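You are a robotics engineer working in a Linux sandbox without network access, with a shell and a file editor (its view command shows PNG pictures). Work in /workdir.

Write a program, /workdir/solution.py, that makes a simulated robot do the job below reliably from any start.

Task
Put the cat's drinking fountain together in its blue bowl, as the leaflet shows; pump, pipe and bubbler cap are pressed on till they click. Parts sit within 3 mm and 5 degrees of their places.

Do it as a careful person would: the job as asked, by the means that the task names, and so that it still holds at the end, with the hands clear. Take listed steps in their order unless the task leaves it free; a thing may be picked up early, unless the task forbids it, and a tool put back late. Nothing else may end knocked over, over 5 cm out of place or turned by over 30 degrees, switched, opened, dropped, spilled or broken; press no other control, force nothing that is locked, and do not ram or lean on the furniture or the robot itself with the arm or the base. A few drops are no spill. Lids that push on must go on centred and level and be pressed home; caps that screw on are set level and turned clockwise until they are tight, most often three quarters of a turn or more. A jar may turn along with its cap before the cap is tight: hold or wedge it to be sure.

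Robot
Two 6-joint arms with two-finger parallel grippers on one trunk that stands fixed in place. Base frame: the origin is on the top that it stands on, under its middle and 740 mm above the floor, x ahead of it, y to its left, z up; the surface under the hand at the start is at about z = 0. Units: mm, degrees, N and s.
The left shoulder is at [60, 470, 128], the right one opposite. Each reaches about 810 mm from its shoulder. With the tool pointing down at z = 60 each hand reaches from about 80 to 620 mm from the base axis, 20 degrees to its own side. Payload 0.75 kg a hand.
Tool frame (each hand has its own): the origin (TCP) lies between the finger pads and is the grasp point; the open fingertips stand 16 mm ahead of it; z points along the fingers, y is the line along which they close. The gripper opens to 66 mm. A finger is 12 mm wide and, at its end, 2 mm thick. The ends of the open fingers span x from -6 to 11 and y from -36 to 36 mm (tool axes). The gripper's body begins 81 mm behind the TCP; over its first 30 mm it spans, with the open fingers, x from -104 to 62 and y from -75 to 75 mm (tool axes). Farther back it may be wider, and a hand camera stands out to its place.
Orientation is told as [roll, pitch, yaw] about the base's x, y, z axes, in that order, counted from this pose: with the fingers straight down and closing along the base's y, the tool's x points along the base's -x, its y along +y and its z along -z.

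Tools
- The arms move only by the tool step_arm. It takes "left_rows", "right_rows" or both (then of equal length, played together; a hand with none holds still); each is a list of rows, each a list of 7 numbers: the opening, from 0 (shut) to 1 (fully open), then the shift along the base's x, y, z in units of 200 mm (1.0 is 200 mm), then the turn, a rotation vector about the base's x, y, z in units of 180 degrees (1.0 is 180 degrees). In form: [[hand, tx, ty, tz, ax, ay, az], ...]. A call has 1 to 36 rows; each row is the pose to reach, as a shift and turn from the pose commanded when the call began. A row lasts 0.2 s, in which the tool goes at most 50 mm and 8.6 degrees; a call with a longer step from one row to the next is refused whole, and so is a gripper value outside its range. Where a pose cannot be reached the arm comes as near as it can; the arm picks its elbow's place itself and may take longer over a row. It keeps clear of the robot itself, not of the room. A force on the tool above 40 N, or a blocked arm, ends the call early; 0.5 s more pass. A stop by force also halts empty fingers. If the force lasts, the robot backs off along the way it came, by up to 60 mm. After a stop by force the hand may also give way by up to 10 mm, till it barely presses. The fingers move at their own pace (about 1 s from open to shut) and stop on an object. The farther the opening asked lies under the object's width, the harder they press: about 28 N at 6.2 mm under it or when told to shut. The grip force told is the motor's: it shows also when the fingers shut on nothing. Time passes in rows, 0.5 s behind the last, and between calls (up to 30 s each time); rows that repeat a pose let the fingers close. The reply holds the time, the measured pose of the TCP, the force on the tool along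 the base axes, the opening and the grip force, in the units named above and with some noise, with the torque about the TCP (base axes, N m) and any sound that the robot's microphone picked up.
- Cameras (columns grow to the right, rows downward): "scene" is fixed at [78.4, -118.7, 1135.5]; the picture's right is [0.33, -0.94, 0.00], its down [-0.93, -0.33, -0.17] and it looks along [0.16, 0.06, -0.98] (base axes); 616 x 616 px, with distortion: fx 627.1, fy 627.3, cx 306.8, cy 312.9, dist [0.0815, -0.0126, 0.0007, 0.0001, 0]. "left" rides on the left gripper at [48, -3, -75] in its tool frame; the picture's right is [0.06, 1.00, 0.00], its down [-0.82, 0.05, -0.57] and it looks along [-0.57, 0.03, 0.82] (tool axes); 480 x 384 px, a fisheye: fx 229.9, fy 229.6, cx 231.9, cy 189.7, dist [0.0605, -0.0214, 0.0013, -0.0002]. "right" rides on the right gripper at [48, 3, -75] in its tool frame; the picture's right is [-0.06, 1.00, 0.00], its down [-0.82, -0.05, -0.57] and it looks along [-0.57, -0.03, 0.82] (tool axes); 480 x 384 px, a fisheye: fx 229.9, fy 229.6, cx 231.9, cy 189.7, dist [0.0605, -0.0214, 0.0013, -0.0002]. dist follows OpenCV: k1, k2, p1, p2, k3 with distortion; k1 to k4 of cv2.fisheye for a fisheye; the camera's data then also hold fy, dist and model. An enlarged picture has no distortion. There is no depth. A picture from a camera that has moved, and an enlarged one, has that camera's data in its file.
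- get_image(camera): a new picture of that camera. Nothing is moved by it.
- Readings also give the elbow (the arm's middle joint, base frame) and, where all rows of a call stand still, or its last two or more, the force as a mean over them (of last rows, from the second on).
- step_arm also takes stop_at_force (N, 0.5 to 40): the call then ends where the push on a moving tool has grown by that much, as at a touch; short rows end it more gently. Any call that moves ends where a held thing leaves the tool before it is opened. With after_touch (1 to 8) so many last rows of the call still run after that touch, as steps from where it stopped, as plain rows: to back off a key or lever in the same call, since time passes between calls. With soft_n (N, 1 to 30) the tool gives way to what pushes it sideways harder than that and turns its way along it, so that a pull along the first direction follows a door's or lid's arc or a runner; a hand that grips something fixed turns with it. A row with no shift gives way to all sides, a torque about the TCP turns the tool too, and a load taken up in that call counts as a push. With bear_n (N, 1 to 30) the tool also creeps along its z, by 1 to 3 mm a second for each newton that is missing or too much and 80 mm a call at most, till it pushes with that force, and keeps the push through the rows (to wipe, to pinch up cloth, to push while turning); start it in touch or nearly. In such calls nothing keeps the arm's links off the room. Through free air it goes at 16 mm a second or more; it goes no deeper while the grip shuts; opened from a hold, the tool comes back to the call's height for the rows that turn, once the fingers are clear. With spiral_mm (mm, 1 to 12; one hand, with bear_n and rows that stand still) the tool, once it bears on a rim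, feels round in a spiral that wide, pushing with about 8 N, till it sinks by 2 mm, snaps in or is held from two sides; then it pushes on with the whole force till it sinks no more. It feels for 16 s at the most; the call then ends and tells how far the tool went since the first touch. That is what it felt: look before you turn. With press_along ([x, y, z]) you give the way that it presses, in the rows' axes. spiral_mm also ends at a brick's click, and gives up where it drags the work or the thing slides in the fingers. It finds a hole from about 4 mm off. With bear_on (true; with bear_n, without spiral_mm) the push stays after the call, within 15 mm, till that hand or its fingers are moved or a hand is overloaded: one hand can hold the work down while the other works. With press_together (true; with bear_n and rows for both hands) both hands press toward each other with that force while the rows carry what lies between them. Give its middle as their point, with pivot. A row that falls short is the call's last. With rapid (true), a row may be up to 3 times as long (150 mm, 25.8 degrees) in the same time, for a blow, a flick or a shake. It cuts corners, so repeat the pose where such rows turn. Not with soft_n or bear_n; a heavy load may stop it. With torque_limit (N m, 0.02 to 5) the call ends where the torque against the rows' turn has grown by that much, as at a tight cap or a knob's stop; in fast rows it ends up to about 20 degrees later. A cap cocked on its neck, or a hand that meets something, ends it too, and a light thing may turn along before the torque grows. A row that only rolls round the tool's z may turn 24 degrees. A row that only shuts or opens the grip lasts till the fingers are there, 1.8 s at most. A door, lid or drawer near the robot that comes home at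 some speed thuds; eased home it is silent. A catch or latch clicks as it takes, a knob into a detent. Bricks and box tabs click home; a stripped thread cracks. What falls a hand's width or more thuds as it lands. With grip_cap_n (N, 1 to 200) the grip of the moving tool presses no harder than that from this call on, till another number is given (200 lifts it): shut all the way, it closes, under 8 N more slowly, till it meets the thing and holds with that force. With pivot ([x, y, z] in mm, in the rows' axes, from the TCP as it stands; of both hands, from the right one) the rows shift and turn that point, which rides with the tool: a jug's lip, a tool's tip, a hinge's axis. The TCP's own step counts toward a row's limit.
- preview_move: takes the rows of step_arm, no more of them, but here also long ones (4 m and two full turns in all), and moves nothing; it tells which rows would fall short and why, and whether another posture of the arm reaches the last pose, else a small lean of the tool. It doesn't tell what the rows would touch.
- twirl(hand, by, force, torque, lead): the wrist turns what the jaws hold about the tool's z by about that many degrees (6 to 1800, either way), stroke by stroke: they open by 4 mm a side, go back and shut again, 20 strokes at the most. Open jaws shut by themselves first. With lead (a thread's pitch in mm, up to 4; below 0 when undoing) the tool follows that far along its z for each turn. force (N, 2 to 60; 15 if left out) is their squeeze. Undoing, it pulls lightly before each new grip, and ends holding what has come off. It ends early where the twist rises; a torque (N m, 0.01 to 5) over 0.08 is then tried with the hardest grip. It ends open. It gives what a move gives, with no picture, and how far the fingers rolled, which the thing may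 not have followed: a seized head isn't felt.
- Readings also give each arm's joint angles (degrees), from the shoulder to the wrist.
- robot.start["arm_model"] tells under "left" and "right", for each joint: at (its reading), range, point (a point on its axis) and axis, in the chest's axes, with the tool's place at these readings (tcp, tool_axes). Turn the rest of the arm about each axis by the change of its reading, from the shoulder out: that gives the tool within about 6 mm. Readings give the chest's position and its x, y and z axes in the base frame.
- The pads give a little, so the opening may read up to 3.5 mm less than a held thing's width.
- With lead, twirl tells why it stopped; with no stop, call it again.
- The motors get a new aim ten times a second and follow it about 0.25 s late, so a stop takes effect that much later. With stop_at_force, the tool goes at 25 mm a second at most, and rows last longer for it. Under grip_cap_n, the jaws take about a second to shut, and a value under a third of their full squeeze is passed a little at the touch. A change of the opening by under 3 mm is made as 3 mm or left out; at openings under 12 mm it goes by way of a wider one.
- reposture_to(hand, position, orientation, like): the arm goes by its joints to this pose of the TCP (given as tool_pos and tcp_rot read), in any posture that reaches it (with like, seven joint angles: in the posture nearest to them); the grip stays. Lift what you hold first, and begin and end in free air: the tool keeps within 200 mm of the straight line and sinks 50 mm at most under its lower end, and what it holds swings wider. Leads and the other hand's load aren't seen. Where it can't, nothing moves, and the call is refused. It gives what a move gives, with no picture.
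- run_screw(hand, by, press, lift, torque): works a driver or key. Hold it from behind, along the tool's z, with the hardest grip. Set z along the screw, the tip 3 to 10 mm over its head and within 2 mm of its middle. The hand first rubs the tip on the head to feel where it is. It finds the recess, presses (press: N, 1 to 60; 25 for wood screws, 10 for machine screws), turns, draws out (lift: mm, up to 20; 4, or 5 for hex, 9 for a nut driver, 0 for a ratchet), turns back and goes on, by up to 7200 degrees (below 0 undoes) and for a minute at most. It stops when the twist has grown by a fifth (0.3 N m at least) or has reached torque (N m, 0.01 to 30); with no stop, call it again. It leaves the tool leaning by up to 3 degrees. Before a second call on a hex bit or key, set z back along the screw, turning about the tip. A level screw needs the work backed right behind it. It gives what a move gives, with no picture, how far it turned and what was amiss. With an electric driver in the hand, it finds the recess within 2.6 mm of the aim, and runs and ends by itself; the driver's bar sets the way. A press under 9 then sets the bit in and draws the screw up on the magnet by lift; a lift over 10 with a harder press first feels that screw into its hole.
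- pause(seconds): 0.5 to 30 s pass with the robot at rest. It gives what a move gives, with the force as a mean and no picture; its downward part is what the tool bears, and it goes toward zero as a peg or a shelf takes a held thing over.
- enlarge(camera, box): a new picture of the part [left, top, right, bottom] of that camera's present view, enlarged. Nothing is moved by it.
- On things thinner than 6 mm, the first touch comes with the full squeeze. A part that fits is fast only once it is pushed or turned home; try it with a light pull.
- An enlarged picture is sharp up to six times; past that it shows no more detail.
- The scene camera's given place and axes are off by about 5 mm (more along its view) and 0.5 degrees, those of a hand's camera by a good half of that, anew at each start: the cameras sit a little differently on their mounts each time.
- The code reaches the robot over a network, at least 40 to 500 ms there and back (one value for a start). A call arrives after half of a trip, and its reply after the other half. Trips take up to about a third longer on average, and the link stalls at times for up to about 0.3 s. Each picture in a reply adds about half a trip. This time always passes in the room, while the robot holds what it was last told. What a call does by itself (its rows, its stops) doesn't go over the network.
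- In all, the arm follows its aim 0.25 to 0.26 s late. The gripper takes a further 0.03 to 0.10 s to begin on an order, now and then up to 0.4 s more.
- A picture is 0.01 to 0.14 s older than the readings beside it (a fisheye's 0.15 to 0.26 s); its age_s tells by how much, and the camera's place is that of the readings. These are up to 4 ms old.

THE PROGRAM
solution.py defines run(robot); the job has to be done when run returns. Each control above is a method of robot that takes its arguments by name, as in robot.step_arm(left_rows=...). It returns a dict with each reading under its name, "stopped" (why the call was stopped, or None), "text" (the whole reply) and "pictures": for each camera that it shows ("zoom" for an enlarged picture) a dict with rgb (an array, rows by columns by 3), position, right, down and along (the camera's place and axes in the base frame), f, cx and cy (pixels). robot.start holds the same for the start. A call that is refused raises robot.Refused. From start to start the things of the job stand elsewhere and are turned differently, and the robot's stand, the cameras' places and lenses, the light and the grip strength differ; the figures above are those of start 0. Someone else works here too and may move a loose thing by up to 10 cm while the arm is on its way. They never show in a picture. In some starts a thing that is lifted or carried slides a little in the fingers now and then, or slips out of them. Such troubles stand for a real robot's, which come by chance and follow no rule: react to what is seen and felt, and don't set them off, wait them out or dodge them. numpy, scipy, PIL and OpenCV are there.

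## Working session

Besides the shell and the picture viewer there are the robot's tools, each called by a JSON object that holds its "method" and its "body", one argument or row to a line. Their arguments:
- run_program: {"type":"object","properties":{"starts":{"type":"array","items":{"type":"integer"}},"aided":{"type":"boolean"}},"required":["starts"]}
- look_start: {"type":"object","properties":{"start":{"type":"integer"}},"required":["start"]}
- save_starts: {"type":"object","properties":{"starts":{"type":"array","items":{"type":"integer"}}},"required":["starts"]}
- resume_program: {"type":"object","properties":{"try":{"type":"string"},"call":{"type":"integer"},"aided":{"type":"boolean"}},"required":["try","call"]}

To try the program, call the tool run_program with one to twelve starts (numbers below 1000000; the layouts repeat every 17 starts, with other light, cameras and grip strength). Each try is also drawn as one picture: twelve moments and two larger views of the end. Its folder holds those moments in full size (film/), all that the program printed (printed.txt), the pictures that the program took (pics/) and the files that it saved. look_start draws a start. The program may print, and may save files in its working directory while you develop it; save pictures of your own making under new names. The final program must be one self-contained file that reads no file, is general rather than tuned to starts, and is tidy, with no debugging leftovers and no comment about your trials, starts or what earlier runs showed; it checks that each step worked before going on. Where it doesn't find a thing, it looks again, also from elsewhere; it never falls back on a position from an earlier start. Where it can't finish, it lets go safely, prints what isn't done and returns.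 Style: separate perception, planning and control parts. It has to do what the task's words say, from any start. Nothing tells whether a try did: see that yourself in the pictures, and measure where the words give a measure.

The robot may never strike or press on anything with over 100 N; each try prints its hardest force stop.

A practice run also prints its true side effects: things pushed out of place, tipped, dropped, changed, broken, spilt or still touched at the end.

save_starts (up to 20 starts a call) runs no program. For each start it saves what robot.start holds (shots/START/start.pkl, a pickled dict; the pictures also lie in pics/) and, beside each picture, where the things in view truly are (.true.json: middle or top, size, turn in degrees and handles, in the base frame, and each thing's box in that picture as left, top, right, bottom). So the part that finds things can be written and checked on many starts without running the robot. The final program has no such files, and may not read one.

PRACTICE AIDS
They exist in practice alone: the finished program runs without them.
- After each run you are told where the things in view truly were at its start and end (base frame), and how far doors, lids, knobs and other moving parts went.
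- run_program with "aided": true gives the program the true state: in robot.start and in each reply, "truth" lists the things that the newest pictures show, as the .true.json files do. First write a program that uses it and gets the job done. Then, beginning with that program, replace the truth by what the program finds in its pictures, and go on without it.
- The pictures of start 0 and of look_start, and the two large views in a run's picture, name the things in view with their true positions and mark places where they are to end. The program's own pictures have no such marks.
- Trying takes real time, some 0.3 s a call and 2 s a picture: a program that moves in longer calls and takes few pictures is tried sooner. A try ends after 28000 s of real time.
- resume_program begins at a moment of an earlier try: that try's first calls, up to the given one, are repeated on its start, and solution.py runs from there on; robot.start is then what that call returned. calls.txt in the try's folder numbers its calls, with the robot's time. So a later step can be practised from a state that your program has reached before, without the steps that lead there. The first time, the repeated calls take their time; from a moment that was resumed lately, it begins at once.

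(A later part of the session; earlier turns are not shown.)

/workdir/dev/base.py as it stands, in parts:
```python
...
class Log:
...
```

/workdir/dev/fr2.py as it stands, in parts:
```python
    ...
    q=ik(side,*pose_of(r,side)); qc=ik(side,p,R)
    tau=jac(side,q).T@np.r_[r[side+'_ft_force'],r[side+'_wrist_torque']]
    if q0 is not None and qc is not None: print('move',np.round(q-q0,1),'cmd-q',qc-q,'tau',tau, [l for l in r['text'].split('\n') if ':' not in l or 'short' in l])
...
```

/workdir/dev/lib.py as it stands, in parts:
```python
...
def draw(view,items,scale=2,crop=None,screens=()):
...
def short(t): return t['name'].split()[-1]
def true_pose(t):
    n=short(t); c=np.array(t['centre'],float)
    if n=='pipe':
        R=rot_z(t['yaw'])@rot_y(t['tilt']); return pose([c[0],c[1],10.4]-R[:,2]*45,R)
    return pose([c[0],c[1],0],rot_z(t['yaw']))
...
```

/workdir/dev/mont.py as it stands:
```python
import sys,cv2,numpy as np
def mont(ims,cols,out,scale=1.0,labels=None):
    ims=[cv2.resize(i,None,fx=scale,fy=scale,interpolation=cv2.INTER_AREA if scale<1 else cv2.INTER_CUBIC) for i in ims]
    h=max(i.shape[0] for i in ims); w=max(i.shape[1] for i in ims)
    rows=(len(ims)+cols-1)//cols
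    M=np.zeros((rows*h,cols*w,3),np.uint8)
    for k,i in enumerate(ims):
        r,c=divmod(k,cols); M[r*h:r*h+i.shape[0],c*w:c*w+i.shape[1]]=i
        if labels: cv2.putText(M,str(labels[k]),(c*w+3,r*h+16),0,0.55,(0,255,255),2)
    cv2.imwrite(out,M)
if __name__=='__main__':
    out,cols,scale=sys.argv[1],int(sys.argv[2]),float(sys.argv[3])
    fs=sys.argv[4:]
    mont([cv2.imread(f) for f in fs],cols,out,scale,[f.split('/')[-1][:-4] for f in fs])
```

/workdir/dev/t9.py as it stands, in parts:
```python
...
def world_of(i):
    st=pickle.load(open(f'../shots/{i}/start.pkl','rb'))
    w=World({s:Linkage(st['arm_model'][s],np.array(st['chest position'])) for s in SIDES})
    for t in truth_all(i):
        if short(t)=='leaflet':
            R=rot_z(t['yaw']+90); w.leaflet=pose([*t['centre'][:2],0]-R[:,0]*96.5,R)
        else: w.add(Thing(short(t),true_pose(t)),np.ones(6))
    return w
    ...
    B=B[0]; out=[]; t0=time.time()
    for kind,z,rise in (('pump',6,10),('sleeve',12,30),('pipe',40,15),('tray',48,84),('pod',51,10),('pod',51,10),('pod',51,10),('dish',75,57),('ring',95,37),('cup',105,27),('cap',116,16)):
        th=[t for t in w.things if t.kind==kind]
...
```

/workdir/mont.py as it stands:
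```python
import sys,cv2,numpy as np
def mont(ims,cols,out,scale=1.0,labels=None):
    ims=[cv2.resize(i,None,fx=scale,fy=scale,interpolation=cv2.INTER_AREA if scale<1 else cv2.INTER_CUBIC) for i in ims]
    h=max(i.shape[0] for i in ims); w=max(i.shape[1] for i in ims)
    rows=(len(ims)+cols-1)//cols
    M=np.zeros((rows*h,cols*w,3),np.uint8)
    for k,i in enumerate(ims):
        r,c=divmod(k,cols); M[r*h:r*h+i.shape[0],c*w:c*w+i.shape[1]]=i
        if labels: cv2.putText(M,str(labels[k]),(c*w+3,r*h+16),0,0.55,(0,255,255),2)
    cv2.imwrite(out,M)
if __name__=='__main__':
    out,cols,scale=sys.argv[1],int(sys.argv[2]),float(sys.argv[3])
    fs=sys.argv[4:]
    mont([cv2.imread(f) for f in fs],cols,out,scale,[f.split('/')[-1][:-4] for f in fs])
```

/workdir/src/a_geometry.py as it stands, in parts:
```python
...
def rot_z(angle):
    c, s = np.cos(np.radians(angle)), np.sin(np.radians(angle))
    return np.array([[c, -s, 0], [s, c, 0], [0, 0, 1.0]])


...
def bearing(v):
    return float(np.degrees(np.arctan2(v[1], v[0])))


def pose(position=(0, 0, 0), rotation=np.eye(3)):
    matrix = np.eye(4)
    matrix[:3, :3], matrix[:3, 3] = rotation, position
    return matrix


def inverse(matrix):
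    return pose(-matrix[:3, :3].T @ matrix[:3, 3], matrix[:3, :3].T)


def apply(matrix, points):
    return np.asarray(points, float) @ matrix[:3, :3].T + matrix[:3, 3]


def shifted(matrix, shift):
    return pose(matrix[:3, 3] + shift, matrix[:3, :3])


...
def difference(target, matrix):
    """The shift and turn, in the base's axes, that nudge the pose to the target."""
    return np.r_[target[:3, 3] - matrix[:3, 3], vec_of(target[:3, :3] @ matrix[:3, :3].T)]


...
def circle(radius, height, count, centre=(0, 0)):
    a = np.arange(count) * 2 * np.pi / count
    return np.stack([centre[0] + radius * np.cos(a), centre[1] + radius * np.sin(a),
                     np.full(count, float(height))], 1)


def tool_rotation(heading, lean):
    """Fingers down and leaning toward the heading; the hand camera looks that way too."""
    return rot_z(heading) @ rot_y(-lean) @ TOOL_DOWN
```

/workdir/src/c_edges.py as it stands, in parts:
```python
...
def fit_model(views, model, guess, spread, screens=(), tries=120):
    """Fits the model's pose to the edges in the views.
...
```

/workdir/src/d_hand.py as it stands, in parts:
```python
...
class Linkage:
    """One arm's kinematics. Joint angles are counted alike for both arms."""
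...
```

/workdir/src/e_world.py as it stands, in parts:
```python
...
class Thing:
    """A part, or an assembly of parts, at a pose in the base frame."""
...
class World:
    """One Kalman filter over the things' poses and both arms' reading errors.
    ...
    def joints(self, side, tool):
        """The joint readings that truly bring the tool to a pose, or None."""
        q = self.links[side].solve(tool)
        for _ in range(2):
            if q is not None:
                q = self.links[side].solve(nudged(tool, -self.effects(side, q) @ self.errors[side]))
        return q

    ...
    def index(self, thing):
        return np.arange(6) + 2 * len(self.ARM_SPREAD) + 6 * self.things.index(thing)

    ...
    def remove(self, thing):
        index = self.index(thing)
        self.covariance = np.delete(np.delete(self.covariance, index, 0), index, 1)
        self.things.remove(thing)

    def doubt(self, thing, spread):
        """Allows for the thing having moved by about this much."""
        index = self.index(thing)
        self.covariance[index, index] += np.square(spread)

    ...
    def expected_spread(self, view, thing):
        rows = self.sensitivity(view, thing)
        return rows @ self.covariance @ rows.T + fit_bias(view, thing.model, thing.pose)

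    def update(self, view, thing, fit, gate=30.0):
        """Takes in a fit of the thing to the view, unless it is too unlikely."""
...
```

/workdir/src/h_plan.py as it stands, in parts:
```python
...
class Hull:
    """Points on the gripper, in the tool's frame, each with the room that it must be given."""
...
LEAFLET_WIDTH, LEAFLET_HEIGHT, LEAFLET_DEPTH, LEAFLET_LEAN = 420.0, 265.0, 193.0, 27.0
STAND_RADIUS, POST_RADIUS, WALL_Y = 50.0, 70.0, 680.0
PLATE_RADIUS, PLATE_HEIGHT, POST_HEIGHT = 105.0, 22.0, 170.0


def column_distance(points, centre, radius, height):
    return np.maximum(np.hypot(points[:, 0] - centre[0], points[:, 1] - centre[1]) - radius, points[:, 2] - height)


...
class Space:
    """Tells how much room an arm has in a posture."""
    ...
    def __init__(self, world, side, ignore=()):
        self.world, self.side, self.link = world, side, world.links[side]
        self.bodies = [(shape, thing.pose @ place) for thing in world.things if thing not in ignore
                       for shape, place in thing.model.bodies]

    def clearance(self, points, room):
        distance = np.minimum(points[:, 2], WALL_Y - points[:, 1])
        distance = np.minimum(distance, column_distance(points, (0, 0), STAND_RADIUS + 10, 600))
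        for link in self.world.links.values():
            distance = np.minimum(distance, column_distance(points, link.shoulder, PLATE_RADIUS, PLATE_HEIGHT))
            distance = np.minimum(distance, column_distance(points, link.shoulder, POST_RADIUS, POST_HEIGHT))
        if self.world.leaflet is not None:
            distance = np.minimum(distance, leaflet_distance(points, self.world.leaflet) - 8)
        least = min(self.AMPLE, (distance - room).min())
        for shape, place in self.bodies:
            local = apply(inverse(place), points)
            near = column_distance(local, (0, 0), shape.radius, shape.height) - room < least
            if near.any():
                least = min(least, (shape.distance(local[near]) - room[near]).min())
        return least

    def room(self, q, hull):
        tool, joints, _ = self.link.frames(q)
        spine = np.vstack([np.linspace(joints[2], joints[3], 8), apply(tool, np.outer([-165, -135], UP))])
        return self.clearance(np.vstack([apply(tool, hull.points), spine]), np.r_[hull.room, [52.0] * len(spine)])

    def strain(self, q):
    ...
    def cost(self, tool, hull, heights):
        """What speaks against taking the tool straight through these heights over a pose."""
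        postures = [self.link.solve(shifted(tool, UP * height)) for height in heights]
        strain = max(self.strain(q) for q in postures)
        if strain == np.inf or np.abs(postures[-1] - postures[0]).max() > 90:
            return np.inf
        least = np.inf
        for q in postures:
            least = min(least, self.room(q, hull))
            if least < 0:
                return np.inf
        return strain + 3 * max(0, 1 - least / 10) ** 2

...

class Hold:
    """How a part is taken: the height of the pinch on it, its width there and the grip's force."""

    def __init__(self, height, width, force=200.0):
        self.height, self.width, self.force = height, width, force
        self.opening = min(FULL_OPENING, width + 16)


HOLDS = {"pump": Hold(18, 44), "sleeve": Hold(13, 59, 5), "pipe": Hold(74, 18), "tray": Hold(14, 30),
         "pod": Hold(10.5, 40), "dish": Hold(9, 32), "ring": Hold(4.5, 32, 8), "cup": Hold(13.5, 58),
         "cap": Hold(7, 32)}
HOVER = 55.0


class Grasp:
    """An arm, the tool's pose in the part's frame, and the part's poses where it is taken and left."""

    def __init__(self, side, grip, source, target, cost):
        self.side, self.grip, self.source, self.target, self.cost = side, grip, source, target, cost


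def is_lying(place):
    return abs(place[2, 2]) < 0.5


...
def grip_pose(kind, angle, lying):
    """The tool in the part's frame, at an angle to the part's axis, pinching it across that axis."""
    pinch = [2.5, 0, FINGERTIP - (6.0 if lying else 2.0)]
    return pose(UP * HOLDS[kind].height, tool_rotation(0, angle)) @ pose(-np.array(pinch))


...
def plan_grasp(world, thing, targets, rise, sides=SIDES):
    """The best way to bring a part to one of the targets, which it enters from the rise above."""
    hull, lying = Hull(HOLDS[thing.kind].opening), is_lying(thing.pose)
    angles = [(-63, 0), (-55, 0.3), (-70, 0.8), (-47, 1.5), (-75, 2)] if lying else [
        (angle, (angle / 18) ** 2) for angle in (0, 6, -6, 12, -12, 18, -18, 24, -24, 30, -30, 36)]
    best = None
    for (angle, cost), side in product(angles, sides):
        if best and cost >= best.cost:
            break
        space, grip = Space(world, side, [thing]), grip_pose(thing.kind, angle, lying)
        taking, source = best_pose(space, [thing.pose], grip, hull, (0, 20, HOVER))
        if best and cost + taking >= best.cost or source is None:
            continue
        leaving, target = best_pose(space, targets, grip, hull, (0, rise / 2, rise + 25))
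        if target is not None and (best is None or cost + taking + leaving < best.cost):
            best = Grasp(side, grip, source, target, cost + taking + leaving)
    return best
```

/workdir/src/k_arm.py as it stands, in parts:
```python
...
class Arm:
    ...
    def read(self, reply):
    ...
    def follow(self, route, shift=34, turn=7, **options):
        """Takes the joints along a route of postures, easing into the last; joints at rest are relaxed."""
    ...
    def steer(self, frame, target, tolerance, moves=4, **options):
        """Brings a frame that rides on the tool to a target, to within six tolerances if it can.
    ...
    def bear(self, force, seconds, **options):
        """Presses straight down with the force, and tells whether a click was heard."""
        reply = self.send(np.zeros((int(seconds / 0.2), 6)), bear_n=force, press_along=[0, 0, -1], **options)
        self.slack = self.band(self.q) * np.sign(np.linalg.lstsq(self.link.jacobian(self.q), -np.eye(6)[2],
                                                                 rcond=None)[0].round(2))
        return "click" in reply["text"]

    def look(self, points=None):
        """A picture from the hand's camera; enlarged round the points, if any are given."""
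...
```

```bash
cd /workdir/src; python - <<'E'
s=open('h_plan.py').read()
a=s.index('class Hold:'); b=s.index('class Grasp:')
s=s[:a]+'''class Hold:
    """How a part is taken: the fingertips' height on it, its width there and the grip's force."""

    def __init__(self, height, width, force=200.0):
        self.height, self.width, self.force = height, width, force
        self.opening, self.release = min(FULL_OPENING, width + 16), min(FULL_OPENING, width + 8)


HOLDS = {"pump": Hold(16, 44), "sleeve": Hold(11, 59, 5), "pipe": Hold(72, 18), "tray": Hold(12, 30),
         "pod": Hold(8.5, 40), "dish": Hold(7, 32), "ring": Hold(2.2, 32, 8), "cup": Hold(11.5, 58),
         "cap": Hold(7, 32)}
HOVER = 55.0


'''+s[b:]
s=s.replace('''    pinch = [2.5, 0, FINGERTIP - (6.0 if lying else 2.0)]
    return pose(UP * HOLDS[kind].height, tool_rotation(0, angle)) @ pose(-np.array(pinch))''',
'''    lean = np.radians(abs(abs(angle) - 90 * lying))
    depth = min(7.0, (7.0 - 6 * np.sin(lean)) / np.cos(lean)) if lying else 2.0
    height = HOLDS[kind].height + (0 if lying else depth * np.cos(lean) + 6 * np.sin(lean))
    return pose(UP * height, tool_rotation(0, angle)) @ pose([-2.5, 0, depth - FINGERTIP])''')
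s=s.replace('''    def clearance(self, points, room):
        distance = np.minimum(points[:, 2], WALL_Y - points[:, 1])
        distance = np.minimum(distance, column_distance(points, (0, 0), STAND_RADIUS + 10, 600))
        for link in self.world.links.values():
            distance = np.minimum(distance, column_distance(points, link.shoulder, PLATE_RADIUS, PLATE_HEIGHT))
            distance = np.minimum(distance, column_distance(points, link.shoulder, POST_RADIUS, POST_HEIGHT))
''','''    def clearance(self, points, room, skim):
        above = np.where(skim & (points[:, 2] > room), np.inf, points[:, 2])
        distance = np.minimum(above, WALL_Y - points[:, 1])
        for column in self.columns:
            distance = np.minimum(distance, column_distance(points, *column))
''')
s=s.replace('''                       for shape, place in thing.model.bodies]
''','''                       for shape, place in thing.model.bodies]
        self.columns = [*TRUNK, *((link.shoulder, *size) for link in world.links.values() for size in ARM_STAND)]
''')
s=s.replace('''STAND_RADIUS, POST_RADIUS, WALL_Y = 50.0, 70.0, 680.0
PLATE_RADIUS, PLATE_HEIGHT, POST_HEIGHT = 105.0, 22.0, 170.0
''','''TRUNK = (((0, 0), 52, 45), ((0, 0), 38, 100), ((-20, 0), 42, 700))
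ARM_STAND = ((105, 22), (70, 170))
WALL_Y = 680.0
''')
s=s.replace('''    def room(self, q, hull):
''','''    def room(self, q, hull, skim=False):
        """The least room to spare; with skim, the table counts only where it would be touched."""
''')
s=s.replace("np.r_[hull.room, [52.0] * len(spine)])","\n                              np.r_[hull.room, [48.0] * len(spine)], skim)").replace("spine]), \n","spine]),\n")
s=s.replace("least = min(least, self.room(q, hull))","least = min(least, self.room(q, hull, skim=True))")
s=s.replace("max(0, 1 - least / 10) ** 2","max(0, 1 - least / 8) ** 2")
s=s.replace("hull, lying = Hull(HOLDS[thing.kind].opening), is_lying(thing.pose)","wide, narrow = Hull(HOLDS[thing.kind].opening), Hull(HOLDS[thing.kind].release)\n    lying = is_lying(thing.pose)")
s=s.replace("[thing.pose], grip, hull,","[thing.pose], grip, wide,").replace("targets, grip, hull, (0, rise","targets, grip, narrow, (0, rise")
open('h_plan.py','w').write(s)
E
cat > m_job.py <<'E'


# ======================================================================================
# The job.
# ======================================================================================

class Step:
    """A part's place in the bowl: its height, how far it slides in to get there, and whether it clicks."""

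    def __init__(self, kind, height, rise, clicks=False):
        self.kind, self.height, self.rise, self.clicks = kind, height, rise, clicks


STEPS = (Step("pump", 6, 6, True), Step("sleeve", 12, 28), Step("pipe", 40, 14, True), Step("tray", 48, 82),
         Step("pod", 51, 6), Step("pod", 51, 6), Step("pod", 51, 6), Step("dish", 75, 55), Step("ring", 95, 35),
         Step("cup", 105, 25), Step("cap", 116, 14, True))
ROUGH = np.array([3.0, 3.0, 4.0, 2.0, 2.0, 4.0])
PINCH = np.array([1.2, 1.2, 0.8, 1.5, 1.5, 3.0])
FINE = np.array([0.45, 0.45, 1.6, 1.2, 1.2, 6.0])
SLIDE = np.array([0.5, 0.5, 2.0, 0.8, 0.8, 3.0])
PINCH_POINT = pose([2.5, 0, 14])


def outline_points(thing_model, place):
    return np.vstack([apply(place @ body, circle(shape.radius, height, 12))
                      for shape, body in thing_model.bodies for height in (0, shape.height)])


class Job:
    def __init__(self, robot):
        chest = np.array(robot.start["chest position"])
        self.robot = robot
        self.world = World({side: Linkage(robot.start["arm_model"][side], chest) for side in SIDES})
        self.arms = {side: Arm(robot, side, self.world) for side in SIDES}
        self.fountain = self.tray = None
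        self.pockets = []

    def hull(self, arm):
        return Hull(arm.opening if arm.load is None else arm.gap,
                    arm.load and (SHAPES[arm.load.kind], arm.load.pose))

    def travel(self, arm, tool, ignore=()):
        goal = self.world.joints(arm.side, tool)
        route = Space(self.world, arm.side, ignore).route(arm.q, goal, self.hull(arm))
        arm.follow(route[1:])
        trace("travel", arm.side, len(route), difference(tool, arm.tool), arm.reply["stopped"])  # dev

    def park(self, arm):
        sign = np.sign(arm.link.shoulder[1])
        tool = pose([300, 450 * sign, 270], tool_rotation(-10 * sign, 10))
        if np.linalg.norm(arm.tool[:3, 3] - tool[:3, 3]) > 30:
            self.travel(arm, tool)

    def screens(self, arm, thing):
        screens = [(other.model, other.pose) for other in self.world.things if other is not thing]
        if arm.load is not None and arm.load is not thing:
            screens.append((arm.load.model, arm.tool @ arm.load.pose))
        return screens

    def observe(self, arm, view, thing, tries=200):
        fit = fit_model([view], thing.model, thing.pose, self.world.expected_spread(view, thing),
                        self.screens(arm, thing), tries)
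        before = thing.pose  # dev
        good = fit.support > 0.35 and self.world.update(view, thing, fit)
        trace("see", thing.kind, "%.2f" % fit.support, fit.count, good, difference(fit.pose, before), thing.pose[:3, 3])  # dev
        snap(view, [(thing.model, fit.pose)], self.screens(arm, thing))  # dev
        return good

    def check_load(self, arm, view, spread):
        load = arm.load
        fit = fit_model([view], load.model, view.tool @ load.pose, spread, tries=150)
        trace("load", load.kind, "%.2f" % fit.support, fit.count, difference(fit.pose, view.tool @ load.pose), arm.gap)  # dev
        snap(view, [(load.model, fit.pose)])  # dev
        if fit.support > 0.3:
            load.pose = inverse(view.tool) @ fit.pose
        return fit.support > 0.3

    def targets(self, step):
        if step.kind == "pod":
            return [self.tray.pose @ pose(place + UP * TRAY_FLOOR) for place in self.pockets]
        return [self.fountain.pose @ pose(UP * step.height)]

    def take(self, thing, grasp):
        arm, hold = self.arms[grasp.side], HOLDS[thing.kind]
        self.park(self.arms[SIDES[1 - SIDES.index(arm.side)]])
        grip = inverse(thing.pose) @ grasp.source @ grasp.grip
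        arm.opening = FULL_OPENING
        self.travel(arm, shifted(thing.pose @ grip, UP * HOVER))
        self.world.doubt(thing, [3, 3, 0, 0, 0, 3 * (thing.kind in ("pipe", "tray"))])
        self.observe(arm, arm.look(outline_points(thing.model, thing.pose)), thing)
        arm.opening = hold.opening
        pinch = grip @ PINCH_POINT
        left = arm.steer(PINCH_POINT, shifted(thing.pose @ pinch, UP * 14), ROUGH / 2, moves=2)
        trace("pre", left)  # dev
        self.observe(arm, arm.look(outline_points(thing.model, thing.pose)), thing)
        left = arm.steer(PINCH_POINT, thing.pose @ pinch, PINCH)
        trace("at", left)  # dev
        arm.grip(0, grip_cap_n=hold.force)
        trace("gap", arm.gap, arm.reply[arm.side + "_gripper_force"])  # dev
        self.world.remove(thing)
        thing.pose = inverse(arm.tool) @ thing.pose @ inverse(thing.pose) @ thing.pose
        centred = inverse(thing.pose)
        thing.pose[1, 3] -= apply(thing.pose, UP * hold.height)[1]
        arm.load = thing
        arm.steer(pose(), shifted(arm.tool, UP * HOVER), ROUGH, moves=1)
        self.check_load(arm, arm.look(outline_points(thing.model, arm.tool @ thing.pose)), [1, 1, 1, 2, 2, 1])

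    def put(self, step, grasp):
        arm = self.arms[grasp.side]
        part, base = arm.load, self.tray if step.kind == "pod" else self.fountain
        seat = inverse(base.pose) @ grasp.target
        seat = seat @ pose(rotation=rot_z(bearing((inverse(part.pose) @ inverse(grasp.grip))[:3, 0]) * -1))

        def above(height):
            return shifted(base.pose @ seat, UP * height)

        def see():
            points = np.vstack([outline_points(base.model, base.pose),
                                outline_points(part.model, arm.tool @ part.pose)])
            view = arm.look(points)
            self.observe(arm, view, base)
            self.check_load(arm, view, [0.7, 0.7, 0.7, 1.5, 1.5, 1])

        self.travel(arm, above(step.rise + 30) @ inverse(part.pose))
        self.world.doubt(base, [2, 2, 0, 0, 0, 0])
        if step.kind not in ("tray", "dish"):
            see()
        left = arm.steer(part.pose, above(step.rise + 9), FINE * [2, 2, 2, 1, 1, 1], moves=2)
        if step.kind not in ("tray", "dish"):
            see()
        left = arm.steer(part.pose, above(step.rise + 4), FINE, moves=5)
        trace("aligned", left)  # dev
        truth(arm, step.kind)  # dev
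        left = arm.steer(part.pose, above(max(step.rise - 6, 0)), FINE, moves=1)
        trace("entered", left, arm.reply[arm.side + "_ft_force"])  # dev
        if step.rise > 12:
            left = arm.steer(part.pose, above(3), SLIDE, moves=1)
            trace("slid", left, arm.reply[arm.side + "_ft_force"], arm.reply["stopped"])  # dev
        heard = arm.bear(30 if step.clicks else 3, 2.0)
        trace("borne", heard, difference(above(0), arm.tool @ part.pose), arm.reply[arm.side + "_ft_force"], extra(arm.reply))  # dev
        if step.clicks:
            arm.bear(2, 1.6)
            trace("eased", difference(above(0), arm.tool @ part.pose), arm.reply[arm.side + "_ft_force"], extra(arm.reply))  # dev
        arm.grip(HOLDS[step.kind].release)
        trace("opened", difference(above(0), arm.tool @ part.pose), extra(arm.reply))  # dev
        place = inverse(base.pose) @ arm.tool @ part.pose
        arm.load = None
        goal = shifted(arm.tool, UP * (step.rise + 30))
        left = arm.steer(pose(), goal, SLIDE, moves=1)
        trace("lifted", left, extra(arm.reply))  # dev
        arm.opening = FULL_OPENING
        if step.kind == "tray":
            part.pose = base.pose @ pose(seat[:3, 3], rot_z(bearing(place[:3, 0])))
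            self.world.add(part, [1, 1, 0.3, 0.3, 0.3, 3])
            self.tray, self.pockets = part, list(POCKET_PLACES)
        else:
            base.model.bodies.append((SHAPES[step.kind], seat))
        if step.kind == "pod":
            self.pockets.pop(int(np.argmin(np.linalg.norm(np.array(self.pockets) - seat[:3, 3], axis=1))))
        self.world.doubt(base, [2, 2, 0, 0, 0, 0])
        self.observe(arm, arm.look(outline_points(base.model, base.pose)), base)
        truth(arm, step.kind)  # dev

    def fit(self, step):
        loose = [thing for thing in self.world.things if thing.kind == step.kind and thing is not self.tray]
        plans = [(plan_grasp(self.world, thing, self.targets(step), step.rise), thing) for thing in loose]
        grasp, thing = min((plan for plan in plans if plan[0]), key=lambda plan: plan[0].cost)
        trace("=====", step.kind, grasp.side, round(np.degrees(np.arctan2(grasp.grip[0, 2], -grasp.grip[2, 2]))), "%.1f" % grasp.cost, self.arms["left"].reply["time_s"], self.arms["right"].reply["time_s"])  # dev
        self.take(thing, grasp)
        self.put(step, grasp)
E
cd ../dev; cat > aid.py <<'E'
from lib import *
import os, builtins
import lib
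_out=open('trace.txt','w'); _n=[0]; _robot=[None]
def trace(*a):
    print(*[np.round(x,1) if isinstance(x,np.ndarray) else x for x in a],file=_out); _out.flush()
def snap(view,items,screens=()):
    os.makedirs('snap',exist_ok=True); _n[0]+=1
    im=draw(view,items,1,screens=screens); cv2.putText(im,str(_n[0]),(4,20),0,0.7,(0,0,255),2); cv2.imwrite(f'snap/{_n[0]:03d}.jpg',im,[1,92]); print('   #%d'%_n[0],file=_out,end=' ')
def extra(r):
    return [l for l in r['text'].split('\n') if not l.startswith(('left_','right_','chest','time_s','left joints','right joints'))]
def truth(arm,kind):
    T=arm.reply.get('truth') or []
    trace('   truth',[(short(t),t['centre'],t['tilt'],t['foot_top_z']) for t in T if short(t) in (kind,'bowl')])
lib.trace,lib.snap,lib.extra,lib.truth=trace,snap,extra,truth
def aided_survey(job):
    w=job.world
    for s in SIDES: job.park(job.arms[s])
    T={}
    for c in ('scene','left','right'):
        for t in job.robot.get_image(camera=c)['truth']: T[(short(t),tuple(t['centre']))]=t
    for t in job.robot.start['truth']: T[(short(t),tuple(t['centre']))]=t
    for t in T.values():
        if short(t)=='leaflet':
            R=rot_z(t['yaw']+90); w.leaflet=pose([*t['centre'][:2],0]-R[:,0]*96.5,R)
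        elif short(t) in SHAPES:
            th=Thing(short(t),true_pose(dict(t,yaw=t['yaw']+30*(short(t)=='tray')))); w.add(th,[1,1,.3,.2,.2,1*(short(t) in('pipe','tray'))])
            if th.kind=='bowl': job.fountain=th
    for s in SIDES:
        arm=job.arms[s]; sg=np.sign(arm.link.shoulder[1]); B=job.fountain.pose[:3,3]
        job.travel(arm,pose(B+[-40,110*sg,200],tool_rotation(-70*sg,0)))
        job.observe(arm,arm.look(outline_points(job.fountain.model,job.fountain.pose)),job.fountain,tries=600)
        job.park(arm)
E
cat > ../solution.py <<'E'
import sys; sys.path.insert(0,'/workdir/dev')
from aid import *
def run(robot):
    job=Job(Log(robot)); aided_survey(job)
    for step in STEPS: job.fit(step)
E
sed -i "s/('cap',116,16)/('cap',116,14)/" t9.py; OMP_NUM_THREADS=1 python t9.py
```

```text
0 pump l6:0.1 sleeve l6:0.1 pipe l-63:1.0 tray l12:0.7 pod r0:1.7 pod l6:1.8 pod r-12:2.7 dish r12:0.5 ring l12:1.1 cup r18:1.2 cap r6:2.5 5s 
1 pump l0:0.0 sleeve l0:0.0 pipe NONE tray l6:0.1 pod r6:1.7 pod l0:1.7 pod r-18:4.0 dish r18:1.3 ring l6:1.1 cup r18:1.2 cap r18:3.2 3s 
2 pump l12:3.0 sleeve l-6:0.7 pipe l-63:1.5 tray l6:0.2 pod r12:2.5 pod l6:1.8 pod r30:5.6 dish r30:3.5 ring r24:3.7 cup r30:3.5 cap r24:5.4 4s 
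3 pump l0:0.0 sleeve l0:0.0 pipe l-75:4.8 tray l0:0.0 pod l0:1.7 pod r6:1.9 pod r30:4.8 dish r18:2.2 ring l-6:0.9 cup r24:2.0 cap r18:4.0 3s 
4 pump l0:0.0 sleeve l0:0.0 pipe NONE tray l6:0.1 pod r6:1.7 pod l0:1.7 pod r-18:3.6 dish r12:1.2 ring l6:0.7 cup r18:1.1 cap r18:3.2 4s 
5 pump l0:0.1 sleeve l6:0.1 pipe l-63:1.0 tray l12:0.5 pod r0:1.7 pod l0:1.7 pod l6:1.8 dish r12:0.6 ring l12:1.0 cup r12:0.7 cap r12:2.6 5s noleaf
6 pump l0:0.0 sleeve l0:0.0 pipe l-63:1.0 tray l6:0.1 pod l0:1.7 pod r12:2.2 pod r30:5.0 dish r24:2.6 ring l6:0.7 cup r24:2.4 cap r-24:5.2 4s 
7 pump l-6:0.3 sleeve l0:0.0 pipe l-55:1.2 tray l0:0.0 pod r12:2.1 pod l18:2.7 pod r30:5.1 dish r24:2.7 ring l0:0.7 cup r24:2.7 cap r30:5.5 3s 
8 pump l12:1.1 sleeve l12:1.4 pipe l-63:1.3 tray l18:2.1 pod r0:1.7 pod r0:1.8 pod r-12:2.7 dish r6:0.2 ring l18:2.3 cup r6:0.2 cap r6:2.2 5s 
9 pump l0:0.0 sleeve l0:0.0 pipe l-63:3.2 tray l6:0.1 pod l0:2.1 pod r6:1.7 pod l6:1.8 dish r18:1.2 ring l6:0.7 cup r18:1.1 cap r18:3.1 6s 
10 pump l0:0.1 sleeve l6:0.1 pipe l-63:1.0 tray l12:0.5 pod r0:1.7 pod l0:1.7 pod l6:2.0 dish r6:0.1 ring r6:2.4 cup r6:0.1 cap r6:2.1 5s 
11 pump l0:0.0 sleeve l0:0.0 pipe l-63:1.0 tray l0:0.0 pod l0:2.0 pod r-24:4.4 pod r-24:5.0 dish r18:2.0 ring l0:0.7 cup r18:1.9 cap r18:3.9 3s 
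12 pump l0:0.1 sleeve l0:0.0 pipe NONE tray l6:0.1 pod r6:1.7 pod r-12:3.2 pod r-18:3.7 dish r12:1.2 ring l6:0.7 cup r18:1.2 cap r12:3.2 3s 
13 pump r6:0.2 sleeve l6:0.8 pipe NONE tray l18:1.6 pod r6:1.7 pod l6:2.1 pod r-18:3.3 dish r12:0.8 ring l18:1.8 cup r12:0.9 cap r-12:3.7 5s 
14 pump l0:0.0 sleeve l0:0.0 pipe l-63:1.0 tray l0:0.0 pod r12:2.1 pod l0:1.7 pod r-30:5.2 dish r24:2.7 ring l0:0.7 cup r24:2.6 cap r24:4.5 4s 
15 pump l0:0.1 sleeve l6:0.1 pipe NONE tray l12:0.5 pod l0:1.7 pod r6:1.8 pod r-24:4.2 dish r18:1.5 ring l12:1.0 cup r18:1.4 cap r18:3.4 4s 
16 pump l0:0.0 sleeve l0:0.0 pipe NONE tray l6:0.1 pod r6:1.7 pod l0:1.7 pod r-18:4.1 dish r18:1.5 ring l6:0.7 cup r18:1.5 cap r18:3.4 3s 
```

{"method": "run_program", "body": {
  "starts": [0],
  "aided": true
}}

```text
start 0: the program ran to its end; ended at 517 s after 281 calls; force stops 1, the hardest at 43 N; side effects: none; picture: runs/009_start0/film.png
truly, at the start (base frame, mm): fountain bowl middle [309.0, -8.0, 40.0], turned -1.0 degrees; foam sleeve middle [103.0, 91.0, 13.0], turned 89.0 degrees; filter tray middle [221.0, 360.0, 12.0], turned -175.0 degrees; filter pod middle [196.0, -155.0, 9.0], turned 98.0 degrees; filter pod middle [182.0, 43.0, 9.0], turned -168.0 degrees; filter pod middle [450.0, -90.0, 9.0], turned 67.0 degrees; drinking dish middle [399.0, -339.0, 10.0], turned -88.0 degrees; seal ring middle [415.0, 176.0, 5.0], turned -77.0 degrees; spill cup middle [641.0, -314.0, 10.0], turned 92.0 degrees; water pump middle [266.0, 154.0, 24.0], turned -53.0 degrees; riser pipe middle [477.0, 323.0, 11.0], turned -141.0 degrees; bubbler cap middle [255.0, -160.0, 12.0], turned 3.0 degrees; leaflet middle [618.0, 4.0, 133.0], turned -88.0 degrees
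truly, at the end (base frame, mm): fountain bowl middle [310.0, -8.0, 40.0], turned -1.0 degrees; foam sleeve middle [309.0, -8.0, 27.0], turned 121.0 degrees; filter tray middle [310.0, -8.0, 62.0], turned 164.0 degrees; filter pod middle [265.0, -19.0, 62.0], turned 61.0 degrees; filter pod middle [324.0, 37.0, 62.0], turned 161.0 degrees; filter pod middle [344.0, -41.0, 62.0], turned 103.0 degrees; drinking dish middle [398.0, -339.0, 10.0], turned -87.0 degrees; seal ring middle [310.0, -8.0, 79.0], turned -88.0 degrees; spill cup middle [310.0, -8.0, 94.0], turned 135.0 degrees; water pump middle [310.0, -8.0, 32.0], turned -62.0 degrees; riser pipe middle [310.0, -8.0, 87.0], turned -167.0 degrees; bubbler cap middle [310.0, -8.0, 134.0], turned -1.0 degrees; leaflet middle [618.0, 4.0, 133.0], turned -88.0 degrees
```

```bash
cd /workdir/runs/009_start0; ls -la --time-style=full-iso solution.py trace.txt; sed 's/  */ /g; s/\[ /[/g' trace.txt | grep -v "^travel\|^pre " | cut -c1-200 | awk '/===== pod/{n++} n!=2 && n!=3 || /===== (dish|ring|cup|cap)/{if(/===== dish/)n=9; print}'
```

```text
-rw-r--r-- 1 agent agent   160 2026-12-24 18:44:21.378320588 +0000 solution.py
-rw-r--r-- 1 agent agent 16173 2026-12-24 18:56:03.690937230 +0000 trace.txt
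see bowl 0.51 913 True [-2. -7.6 4.9 -1.3 1.1 0.7] [309.1 -8.1 0. ]
 #1 travel left 2 [1.7 1.1 0.2 0.1 0.2 0. ] None
see bowl 0.51 910 True [3.4 -0.3 0.3 -0.4 0. -0.3] [309.1 -8. 0. ]
 #2 travel right 2 [0.5 -1.3 -0.4 -0. 0. -0. ] None
===== pump left 6 0.1 18.9 28.0
see pump 0.66 682 True [-1.7 1.3 -1.8 -0. -0.2 0. ] [264.8 155. -0.1]
 #3 pre [-0.5 0.1 -1.3 -0.3 -0.1 0.1]
see pump 0.66 691 True [-0. -0.1 -0.7 0.1 -0.1 -0.1] [264.7 154.9 -0.1]
 #4 at [0.4 -0.3 1.1 -1.4 -1.1 0.5]
gap 42.8 28.1
load pump 0.64 550 [0.4 0.2 -0.2 0. -0.2 0. ] 42.8
 #5 travel left 4 [0.6 -0.7 0. 0.2 0. 0. ] None
see bowl 0.62 430 True [-1.2 0.2 0.7 -0. -0.1 0.2] [308.6 -7.7 0.1]
 #6 load pump 0.68 223 [-0.3 0. 0.1 -0. 0.2 -0. ] 42.8
 #7 see bowl 0.60 395 True [0. 0. 0.5 0. -0.1 0. ] [308.6 -7.6 0.1]
 #8 load pump 0.75 221 [0.1 -0.1 0.2 -0. 0. 0. ] 42.8
 #9 aligned [0. -0.3 -1.1 -0.8 -0.9 2.3]
 truth [('bowl', [309.0, -8.0, 40.0], 0, [0.0, 80.0]), ('pump', [310.0, -8.0, 43.0], 1, [18.0, 67.0])]
entered [-0.4 1.2 -3.8 -0.7 -1. 1.5] [0.7, -0.2, 4.0]
borne False [-0.2 0.7 0.1 -0.1 -0.6 1.5] [-7.2, 14.3, 30.5] ['heard: snap']
eased [-0.1 0.6 -0. -0.6 -0.9 1.5] [-3.4, 6.1, 4.2] []
opened [-0.2 0.8 3.6 -0.8 -1. 1.4] []
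lifted [-0.4 1.6 -1.7 0.4 0.1 -0. ] []
see bowl 0.64 685 True [0.1 -0.4 -0.4 0.2 -0. -0. ] [308.7 -8.1 0.1]
 #10 truth [('bowl', [310.0, -8.0, 40.0], 0, [0.0, 80.0]), ('pump', [310.0, -8.0, 32.0], 0, [8.0, 56.0])]
===== sleeve left 6 0.1 68.7 28.0
see sleeve 0.76 496 True [-1.7 -0.7 -0.8 -0.1 -0.1 0.1] [101.6 90.4 -0. ]
 #11 pre [-0.8 -0.5 -0. -0.5 -0.2 0.2]
see sleeve 0.77 496 True [-0. -0.1 -0.6 -0. -0.1 0. ] [101.5 90.4 -0.1]
 #12 at [0.1 -0.6 -0.2 -1.5 -0.5 0.3]
gap 51.5 3.5
load sleeve 0.23 424 [3.6 -1.5 -1.3 -1.1 0.7 -0. ] 49.3
 #13 travel left 4 [-0.5 0.6 0.1 0.2 0. 0.3] None
see bowl 0.56 602 True [-0.1 0.1 -0.4 0.1 -0.1 -0. ] [308.8 -7.9 0.1]
 #14 load sleeve 0.35 207 [-1.5 -0.7 -0.5 -0. -1. 0. ] 49.3
 #15 see bowl 0.56 498 True [0.3 0.3 0.1 0. 0.1 0. ] [309. -7.7 0.1]
 #16 load sleeve 0.38 211 [-0.9 -1. -0.3 -1.3 -0.9 -0. ] 49.3
 #17 aligned [-0.5 0.9 0.1 -0.3 1.7 -2.5]
 truth [('bowl', [310.0, -8.0, 40.0], 0, [0.0, 80.0]), ('sleeve', [312.0, -8.0, 59.0], 1, [46.0, 73.0])]
entered [0.2 -0.1 -4.9 -0.9 1.3 -3.2] [-1.6, 2.8, 5.0]
slid [1.7 2.3 -1.7 -1.9 0.8 -0.6] [-0.5, -1.0, 5.3] None
borne False [3.1 1.8 6.9 -1.9 0.7 -0.6] [-1.2, -0.2, 2.0] []
opened [2.2 0.3 10.1 -2.4 0.7 -0.5] []
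lifted [-1.4 1.5 -1.5 0.3 0.2 -0.1] []
see bowl 0.58 815 True [0.2 -0.1 -0.2 -0.1 -0. -0. ] [309.1 -7.7 0.1]
 #18 truth [('bowl', [310.0, -8.0, 40.0], 0, [0.0, 80.0]), ('sleeve', [309.0, -8.0, 27.0], 0, [14.0, 40.0])]
===== pipe left -63 1.0 109.2 28.0
see pipe 0.82 336 True [-2.7 1.4 -0.7 -0.2 0.4 0.2] [510.5 352.1 12. ]
 #19 pre [0.1 0.4 -0.5 0.3 -0.4 0.4]
see pipe 0.78 409 True [-0.4 0.2 0.1 -0.3 0. 0.2] [510.6 352.5 12. ]
 #20 at [-0.4 -0.6 -0.5 -0. -0.5 -1.2]
gap 17.1 27.9
load pipe 0.70 386 [-0.9 1.2 -0.3 -0.1 0.1 0.8] 17.1
 #21 travel left 4 [-0.8 -4. 0.2 0.4 -0.6 -0. ] None
see bowl 0.67 357 True [-1.3 0.2 0. -0. -0.3 -0. ] [308.2 -7.2 0.1]
 #22 load pipe 0.74 175 [-0.4 0.2 -0.1 0.1 0.1 -0. ] 17.1
 #23 see bowl 0.68 347 True [0.1 -0.3 -1.2 0. 0.1 -0. ] [308.5 -7.5 0.1]
 #24 load pipe 0.75 150 [0.1 -0.2 0.1 -0.1 -0. 0. ] 17.1
 #25 aligned [-0. 0. 2.8 0.7 -0.4 -0.5]
 truth [('bowl', [310.0, -8.0, 40.0], 0, [0.0, 80.0]), ('pipe', [310.0, -7.0, 101.0], 1, [56.0, 146.0])]
entered [-0.3 0. -1. 1.1 -0.1 -1.1] [-0.4, -0.9, 1.4]
slid [-0.1 -0.2 0.8 -0.4 -0.2 -0.2] [-0.9, 0.5, 3.9] None
borne False [-5.9 2.3 7.2 0.6 2.9 0.1] [-5.0, 7.0, 24.1] ['heard: snap']
eased [-3.3 -0.3 7.4 -0.9 1.2 0.6] [1.0, 0.4, 5.5] []
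opened [1.7 -1.9 12.5 -0.9 -0.4 -0. ] []
lifted [0.2 0.4 -1.9 0.1 -0.7 2.3] []
see bowl 0.68 659 True [0.2 0.3 0.6 0.4 0.1 -0.1] [308.5 -7.8 0.1]
 #26 truth [('bowl', [310.0, -9.0, 40.0], 0, [0.0, 80.0]), ('pipe', [310.0, -9.0, 87.0], 0, [42.0, 132.0])]
===== tray left 12 0.6 158.4 28.0
see tray 0.75 1152 True [-0.9 1.2 0.4 0.1 -0.1 -0.5] [220.1 361. 0. ]
 #27 pre [-0.3 0.2 -0.4 -0.2 -0.3 -0.4]
see tray 0.73 1070 True [0.1 -0.3 -0.2 0. 0. -0. ] [220.1 360.9 0. ]
 #28 at [1.4 -0.4 0.5 -1.6 -2.5 0.6]
gap 29.1 28.0
load tray 0.71 938 [0.6 -0.1 0.1 0. 0.1 -0. ] 29.1
 #29 travel left 2 [-0.8 -1.3 1. -0.2 -0.1 0.3] None
aligned [0.1 -0.3 3. -0.8 -0.4 0.9]
 truth [('bowl', [310.0, -9.0, 40.0], 0, [0.0, 80.0]), ('tray', [309.0, -8.0, 145.0], 1, [131.0, 159.0])]
entered [0.3 -0.5 -0.8 -1.1 -0.6 0.9] [0.1, 1.4, -1.0]
slid [0.3 -0.7 2.2 -1.3 -0.7 0.2] [1.4, -1.5, 3.3] None
borne False [0.5 -0.8 0.2 -1.4 -0.7 0.3] [0.4, -0.7, 5.5] []
opened [0.6 -1. 0.8 -1.5 -0.7 -0. ] []
lifted [1.2 -0. -0.2 0.5 -0.2 -0.3] []
see bowl 0.66 321 True [0.9 -0.6 -1.1 0. 0. 0. ] [309.4 -8.4 0.1]
 #30 truth [('bowl', [310.0, -9.0, 40.0], 0, [0.0, 80.0]), ('tray', [309.0, -8.0, 62.0], 0, [50.0, 74.0])]
===== pod right 0 1.7 202.9 28.0
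see pod 0.79 556 True [-2.6 0.9 -0.6 -0. -0.3 -0.4] [194.4 -154.4 -0. ]
 #31 pre [-0.9 -1. -1.2 -0.1 -0.1 -0.2]
see pod 0.75 563 True [0.2 0.1 -0.7 -0. -0.3 -0.1] [194.3 -154.3 -0. ]
 #32 at [-0.5 -0.5 -0.9 1.1 -0.6 0. ]
gap 38.4 27.9
load pod 0.74 488 [-0.3 0.2 -0.5 0. -0.2 -0. ] 38.4
 #33 travel right 3 [1.5 0.7 0.7 -0.1 0.2 -0.5] None
see tray 0.58 700 True [-0.7 -0.8 1.2 -0.3 -0.6 -0.5] [308.3 -8.3 48.2]
 #34 load pod 0.71 266 [0.1 -0. -0.1 0.1 0.1 0. ] 38.4
 #35 see tray 0.56 678 True [-0.1 0.3 -0. -0.1 -0.1 0.1] [308.4 -8.2 48.2]
 #36 load pod 0.77 215 [-0. -0.1 0.1 -0.2 0.1 0. ] 38.4
 #37 aligned [-1.1 0.7 -1.6 1.9 -1.2 -0.1]
 truth [('bowl', [310.0, -9.0, 40.0], 0, [0.0, 80.0]), ('pod', [265.0, -20.0, 73.0], 2, [64.0, 82.0]), ('pod', [182.0, 43.0, 9.0], 0, [0.0, 17.0]), ('pod', [450.0, -90.0, 9.0], 0, [0.0, 17.0])]
entered [-0. -0.5 -2.7 2.3 -1.9 -0.3] [-2.3, -3.7, 0.0]
borne False [-0.9 -2. -0.8 1.9 -1.8 -0.4] [-0.9, -1.4, 3.2] []
opened [-0.9 -2.1 -0.9 1.9 -1.8 -0.4] []
lifted [0.2 -1.1 -1.8 -0.5 0.1 -0.3] []
see tray 0.54 1120 True [1. 0.8 0.4 -0.1 0. -1. ] [309.4 -7.4 48.2]
 #38 truth [('bowl', [310.0, -8.0, 40.0], 0, [0.0, 80.0]), ('pod', [264.0, -18.0, 62.0], 0, [53.0, 70.0]), ('pod', [182.0, 43.0, 9.0], 0, [0.0, 17.0]), ('pod', [450.0, -90.0, 9.0], 0, [0.0, 17.0])]
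===== dish right 12 0.4 302.7 339.1
see dish 0.76 459 True [-0.5 0.2 0.1 0. -0.2 -0. ] [398.6 -338.8 -0. ]
 #55 pre [0.7 -0.1 0.9 -0. -0. -0. ]
see dish 0.75 401 True [-0.2 -0.3 -0.3 0. -0.1 -0. ] [398.5 -339. -0. ]
 #56 at [-0.3 0.1 0.6 0.5 -1.1 0. ]
gap 31.3 28.1
load dish 0.05 217 [0.1 0.2 0.3 0.1 0.3 0. ] 0.0
 #57 travel right 3 [1.6 -0.5 3.6 0.5 -0.3 -0.2] None
aligned [-0. -0.4 0.2 0.7 -0.3 1.2]
 truth [('bowl', [310.0, -8.0, 40.0], 0, [0.0, 80.0]), ('dish', [398.0, -339.0, 10.0], 0, [0.0, 20.0])]
entered [0.5 0.1 0.5 1.8 -0.9 0.4] [-2.2, -4.5, -1.2]
slid [-0.6 -1.6 -43.7 -2.1 1.3 0.4] [-1.8, -2.9, -0.2] stopped in row 6 (right hand): the force on the tool passed its limit at 43 N (the readings are from after the stop); the commanded pose is now t
borne False [-1.5 -3.6 -47. -2.9 1.6 0.4] [-2.6, -2.6, 1.9] ['stops so far: 1, the hardest at 43 N']
opened [-1. -3.5 -48.2 -2.8 1.6 0.4] ['stops so far: 1, the hardest at 43 N']
lifted [0. 0.2 0.3 -0.6 0.4 -0. ] ['stops so far: 1, the hardest at 43 N']
see bowl 0.37 494 False [-0.8 1. -8.8 -0.1 -0.1 0. ] [309.7 -8.3 0.2]
 #58 truth [('bowl', [310.0, -8.0, 40.0], 0, [0.0, 80.0]), ('dish', [398.0, -339.0, 10.0], 0, [0.0, 20.0])]
===== ring left 12 1.1 302.7 380.0
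see ring 0.53 654 True [-1. 1.7 -0.6 -0.3 -0.3 0. ] [413.9 177.7 -0. ]
 #59 pre [0.3 -0.4 -0.1 -0.2 -0.2 -0. ]
see ring 0.51 761 True [0.1 -0.4 -1. -0.1 -0.1 -0. ] [413.9 177.5 -0.1]
 #60 at [-1.1 0.4 0.9 -0.6 -0.6 -0. ]
gap 27.9 6.2
load ring 0.20 632 [1.7 0.2 -1.2 -1.5 -0.8 -0. ] 27.6
 #61 travel left 3 [-0.5 -0.6 0.4 0.1 0.2 0.1] None
see bowl 0.28 395 False [-4. -1.1 -1.9 -0. 0.1 0. ] [309.7 -8.4 0.2]
 #62 load ring 0.34 207 [-0.6 -0.6 -0.4 0.3 -0.6 0. ] 27.6
 #63 see bowl 0.40 396 False [0.9 -1. -8.3 0. 0. 0. ] [309.7 -8.4 0.2]
 #64 load ring 0.41 175 [0. -0.2 -0.2 -0.3 -0.3 -0. ] 27.6
 #65 aligned [0.1 0.3 -0.2 -0.6 0.4 -2.2]
 truth [('bowl', [310.0, -8.0, 40.0], 0, [0.0, 80.0]), ('ring', [311.0, -9.0, 141.0], 1, [135.0, 146.0])]
entered [0.4 1.7 -4.4 -1. 0.1 -1.5] [-2.3, 3.6, 5.4]
slid [1.2 1.4 6. -1.2 0.5 -1.8] [-1.7, 0.4, 2.1] stopped in row 5 (left hand): the held thing left the tool; the commanded pose is now the measured one
borne False [0. 3.6 6.2 -0.5 0.9 -1.7] [0.7, -2.9, 3.7] ['stops so far: 1, the hardest at 43 N']
opened [-0.4 3.2 6.2 -0.6 1. -1.8] ['stops so far: 1, the hardest at 43 N']
lifted [1.3 -0.5 0.9 0.3 -0.1 -0.2] ['stops so far: 1, the hardest at 43 N']
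see bowl 0.25 538 False [-5.4 -2. 0.4 0.2 -0.2 -0. ] [309.7 -8.4 0.2]
 #66 truth [('bowl', [310.0, -8.0, 40.0], 0, [0.0, 80.0]), ('ring', [311.0, -12.0, 131.0], 42, [113.0, 148.0])]
===== cup right 18 1.2 424.2 386.2
see cup 0.81 730 True [0.4 -1.5 -0.5 0. -0. 0. ] [641.3 -315.1 -0. ]
 #67 pre [1.5 0.4 0.5 0.3 0.4 0.3]
see cup 0.74 703 True [-0.4 -0.2 0.6 0. -0.1 -0. ] [641.1 -315.2 -0. ]
 #68 at [-3. -1.5 -3.1 0.1 0.6 0.4]
gap 55.8 28.1
load cup 0.67 650 [0.1 0.6 -0.4 0.1 0. 0. ] 55.8
 #69 travel right 3 [-0.5 0.8 -1.3 -0. 0.3 0. ] None
see bowl 0.24 429 False [-6.6 2.5 1.8 0. 0. -0. ] [309.6 -8.4 0.2]
 #70 load cup 0.71 413 [0.1 -0.2 -0.1 -0.1 0.1 -0. ] 55.8
 #71 see bowl 0.27 381 False [1.5 -2.7 -1.9 -0.1 0.1 0. ] [309.6 -8.4 0.2]
 #72 load cup 0.72 358 [0. 0.1 0. -0. -0.1 -0. ] 55.8
 #73 aligned [1.4 -3.2 -4.2 0.7 0.3 2.3]
 truth [('bowl', [310.0, -8.0, 40.0], 0, [0.0, 80.0]), ('cup', [309.0, -6.0, 149.0], 1, [139.0, 160.0])]
entered [0.8 -4.7 -13. 0.8 0.2 4.1] [-3.4, -1.8, 17.1]
slid [0.9 -9.1 -19.7 -1.7 1.6 1. ] [0.1, 4.9, 22.6] None
borne False [0.3 -2. -5.1 0.6 0.2 1.3] [1.2, 7.9, 4.6] ['stops so far: 1, the hardest at 43 N']
opened [0.6 -1.4 -4.9 0.7 0.1 1.3] ['stops so far: 1, the hardest at 43 N']
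lifted [-2.5 7.2 6.7 1.6 -0.5 -0.1] ['stops so far: 1, the hardest at 43 N']
see bowl 0.33 729 False [-0.9 1.8 -8.5 0.4 -0.3 0. ] [309.6 -8.4 0.2]
 #74 truth [('bowl', [310.0, -8.0, 40.0], 0, [0.0, 80.0]), ('cup', [310.0, -8.0, 94.0], 0, [84.0, 104.0])]
===== cap right 12 2.5 430.8 476.6
see cap 0.89 300 True [-0.9 0.4 -0.1 -0.1 0. -0. ] [254.1 -159.7 -0. ]
 #75 pre [-0. -0.3 0.6 0.4 -0.1 -0.2]
see cap 0.71 349 True [0.3 -0.1 -0.1 0.4 -0.2 -0. ] [254.3 -159.7 -0. ]
 #76 at [-0.2 0.6 1. 1.7 -0.8 0.2]
gap 31.0 27.5
load cap 0.77 262 [-0.2 0.4 0.5 0.6 -0.3 0. ] 31.0
 #77 travel right 3 [0.3 0.6 0.7 -0. 0.1 -0.5] None
see bowl 0.25 595 False [1.9 -2.6 -1.7 0. 0. 0. ] [309.7 -8.4 0.2]
 #78 load cap 0.80 95 [-0. -0.3 0.1 -0.1 -0. 0. ] 31.0
 #79 see bowl 0.30 510 False [-2.8 -2.9 4.8 -0.1 0. -0. ] [309.7 -8.4 0.2]
 #80 load cap 0.78 83 [-0.1 -0. 0. -0.1 0. 0. ] 31.0
 #81 aligned [0.2 0.4 -0.1 0.6 -0.4 1.2]
 truth [('bowl', [310.0, -8.0, 40.0], 0, [0.0, 80.0]), ('cap', [311.0, -9.0, 146.0], 1, [134.0, 158.0])]
entered [1.6 0.7 0.7 1.5 -1.2 1.3] [-2.0, -2.7, 2.8]
slid [1.1 0.2 -4. -0.1 0.1 0.6] [3.1, 6.8, 3.7] None
borne False [-1.1 -4.2 3.5 -3.7 2.2 0.5] [-2.3, -4.4, 24.5] ['heard: snap', 'stops so far: 1, the hardest at 43 N']
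eased [-0.4 -3.2 3.9 -2.2 1.4 0.5] [-0.1, 1.2, 4.2] ['stops so far: 1, the hardest at 43 N']
opened [-0.3 -2.7 4. -2. 1.3 0.5] ['stops so far: 1, the hardest at 43 N']
lifted [2.5 4.1 6. 1.4 -0.8 -0.1] ['stops so far: 1, the hardest at 43 N']
see bowl 0.27 721 False [-2.8 -2.9 4.8 -0.1 -0.3 0. ] [309.7 -8.4 0.2]
 #82 truth [('bowl', [310.0, -8.0, 40.0], 0, [0.0, 80.0]), ('cap', [310.0, -8.0, 134.0], 0, [122.0, 145.0])]
```

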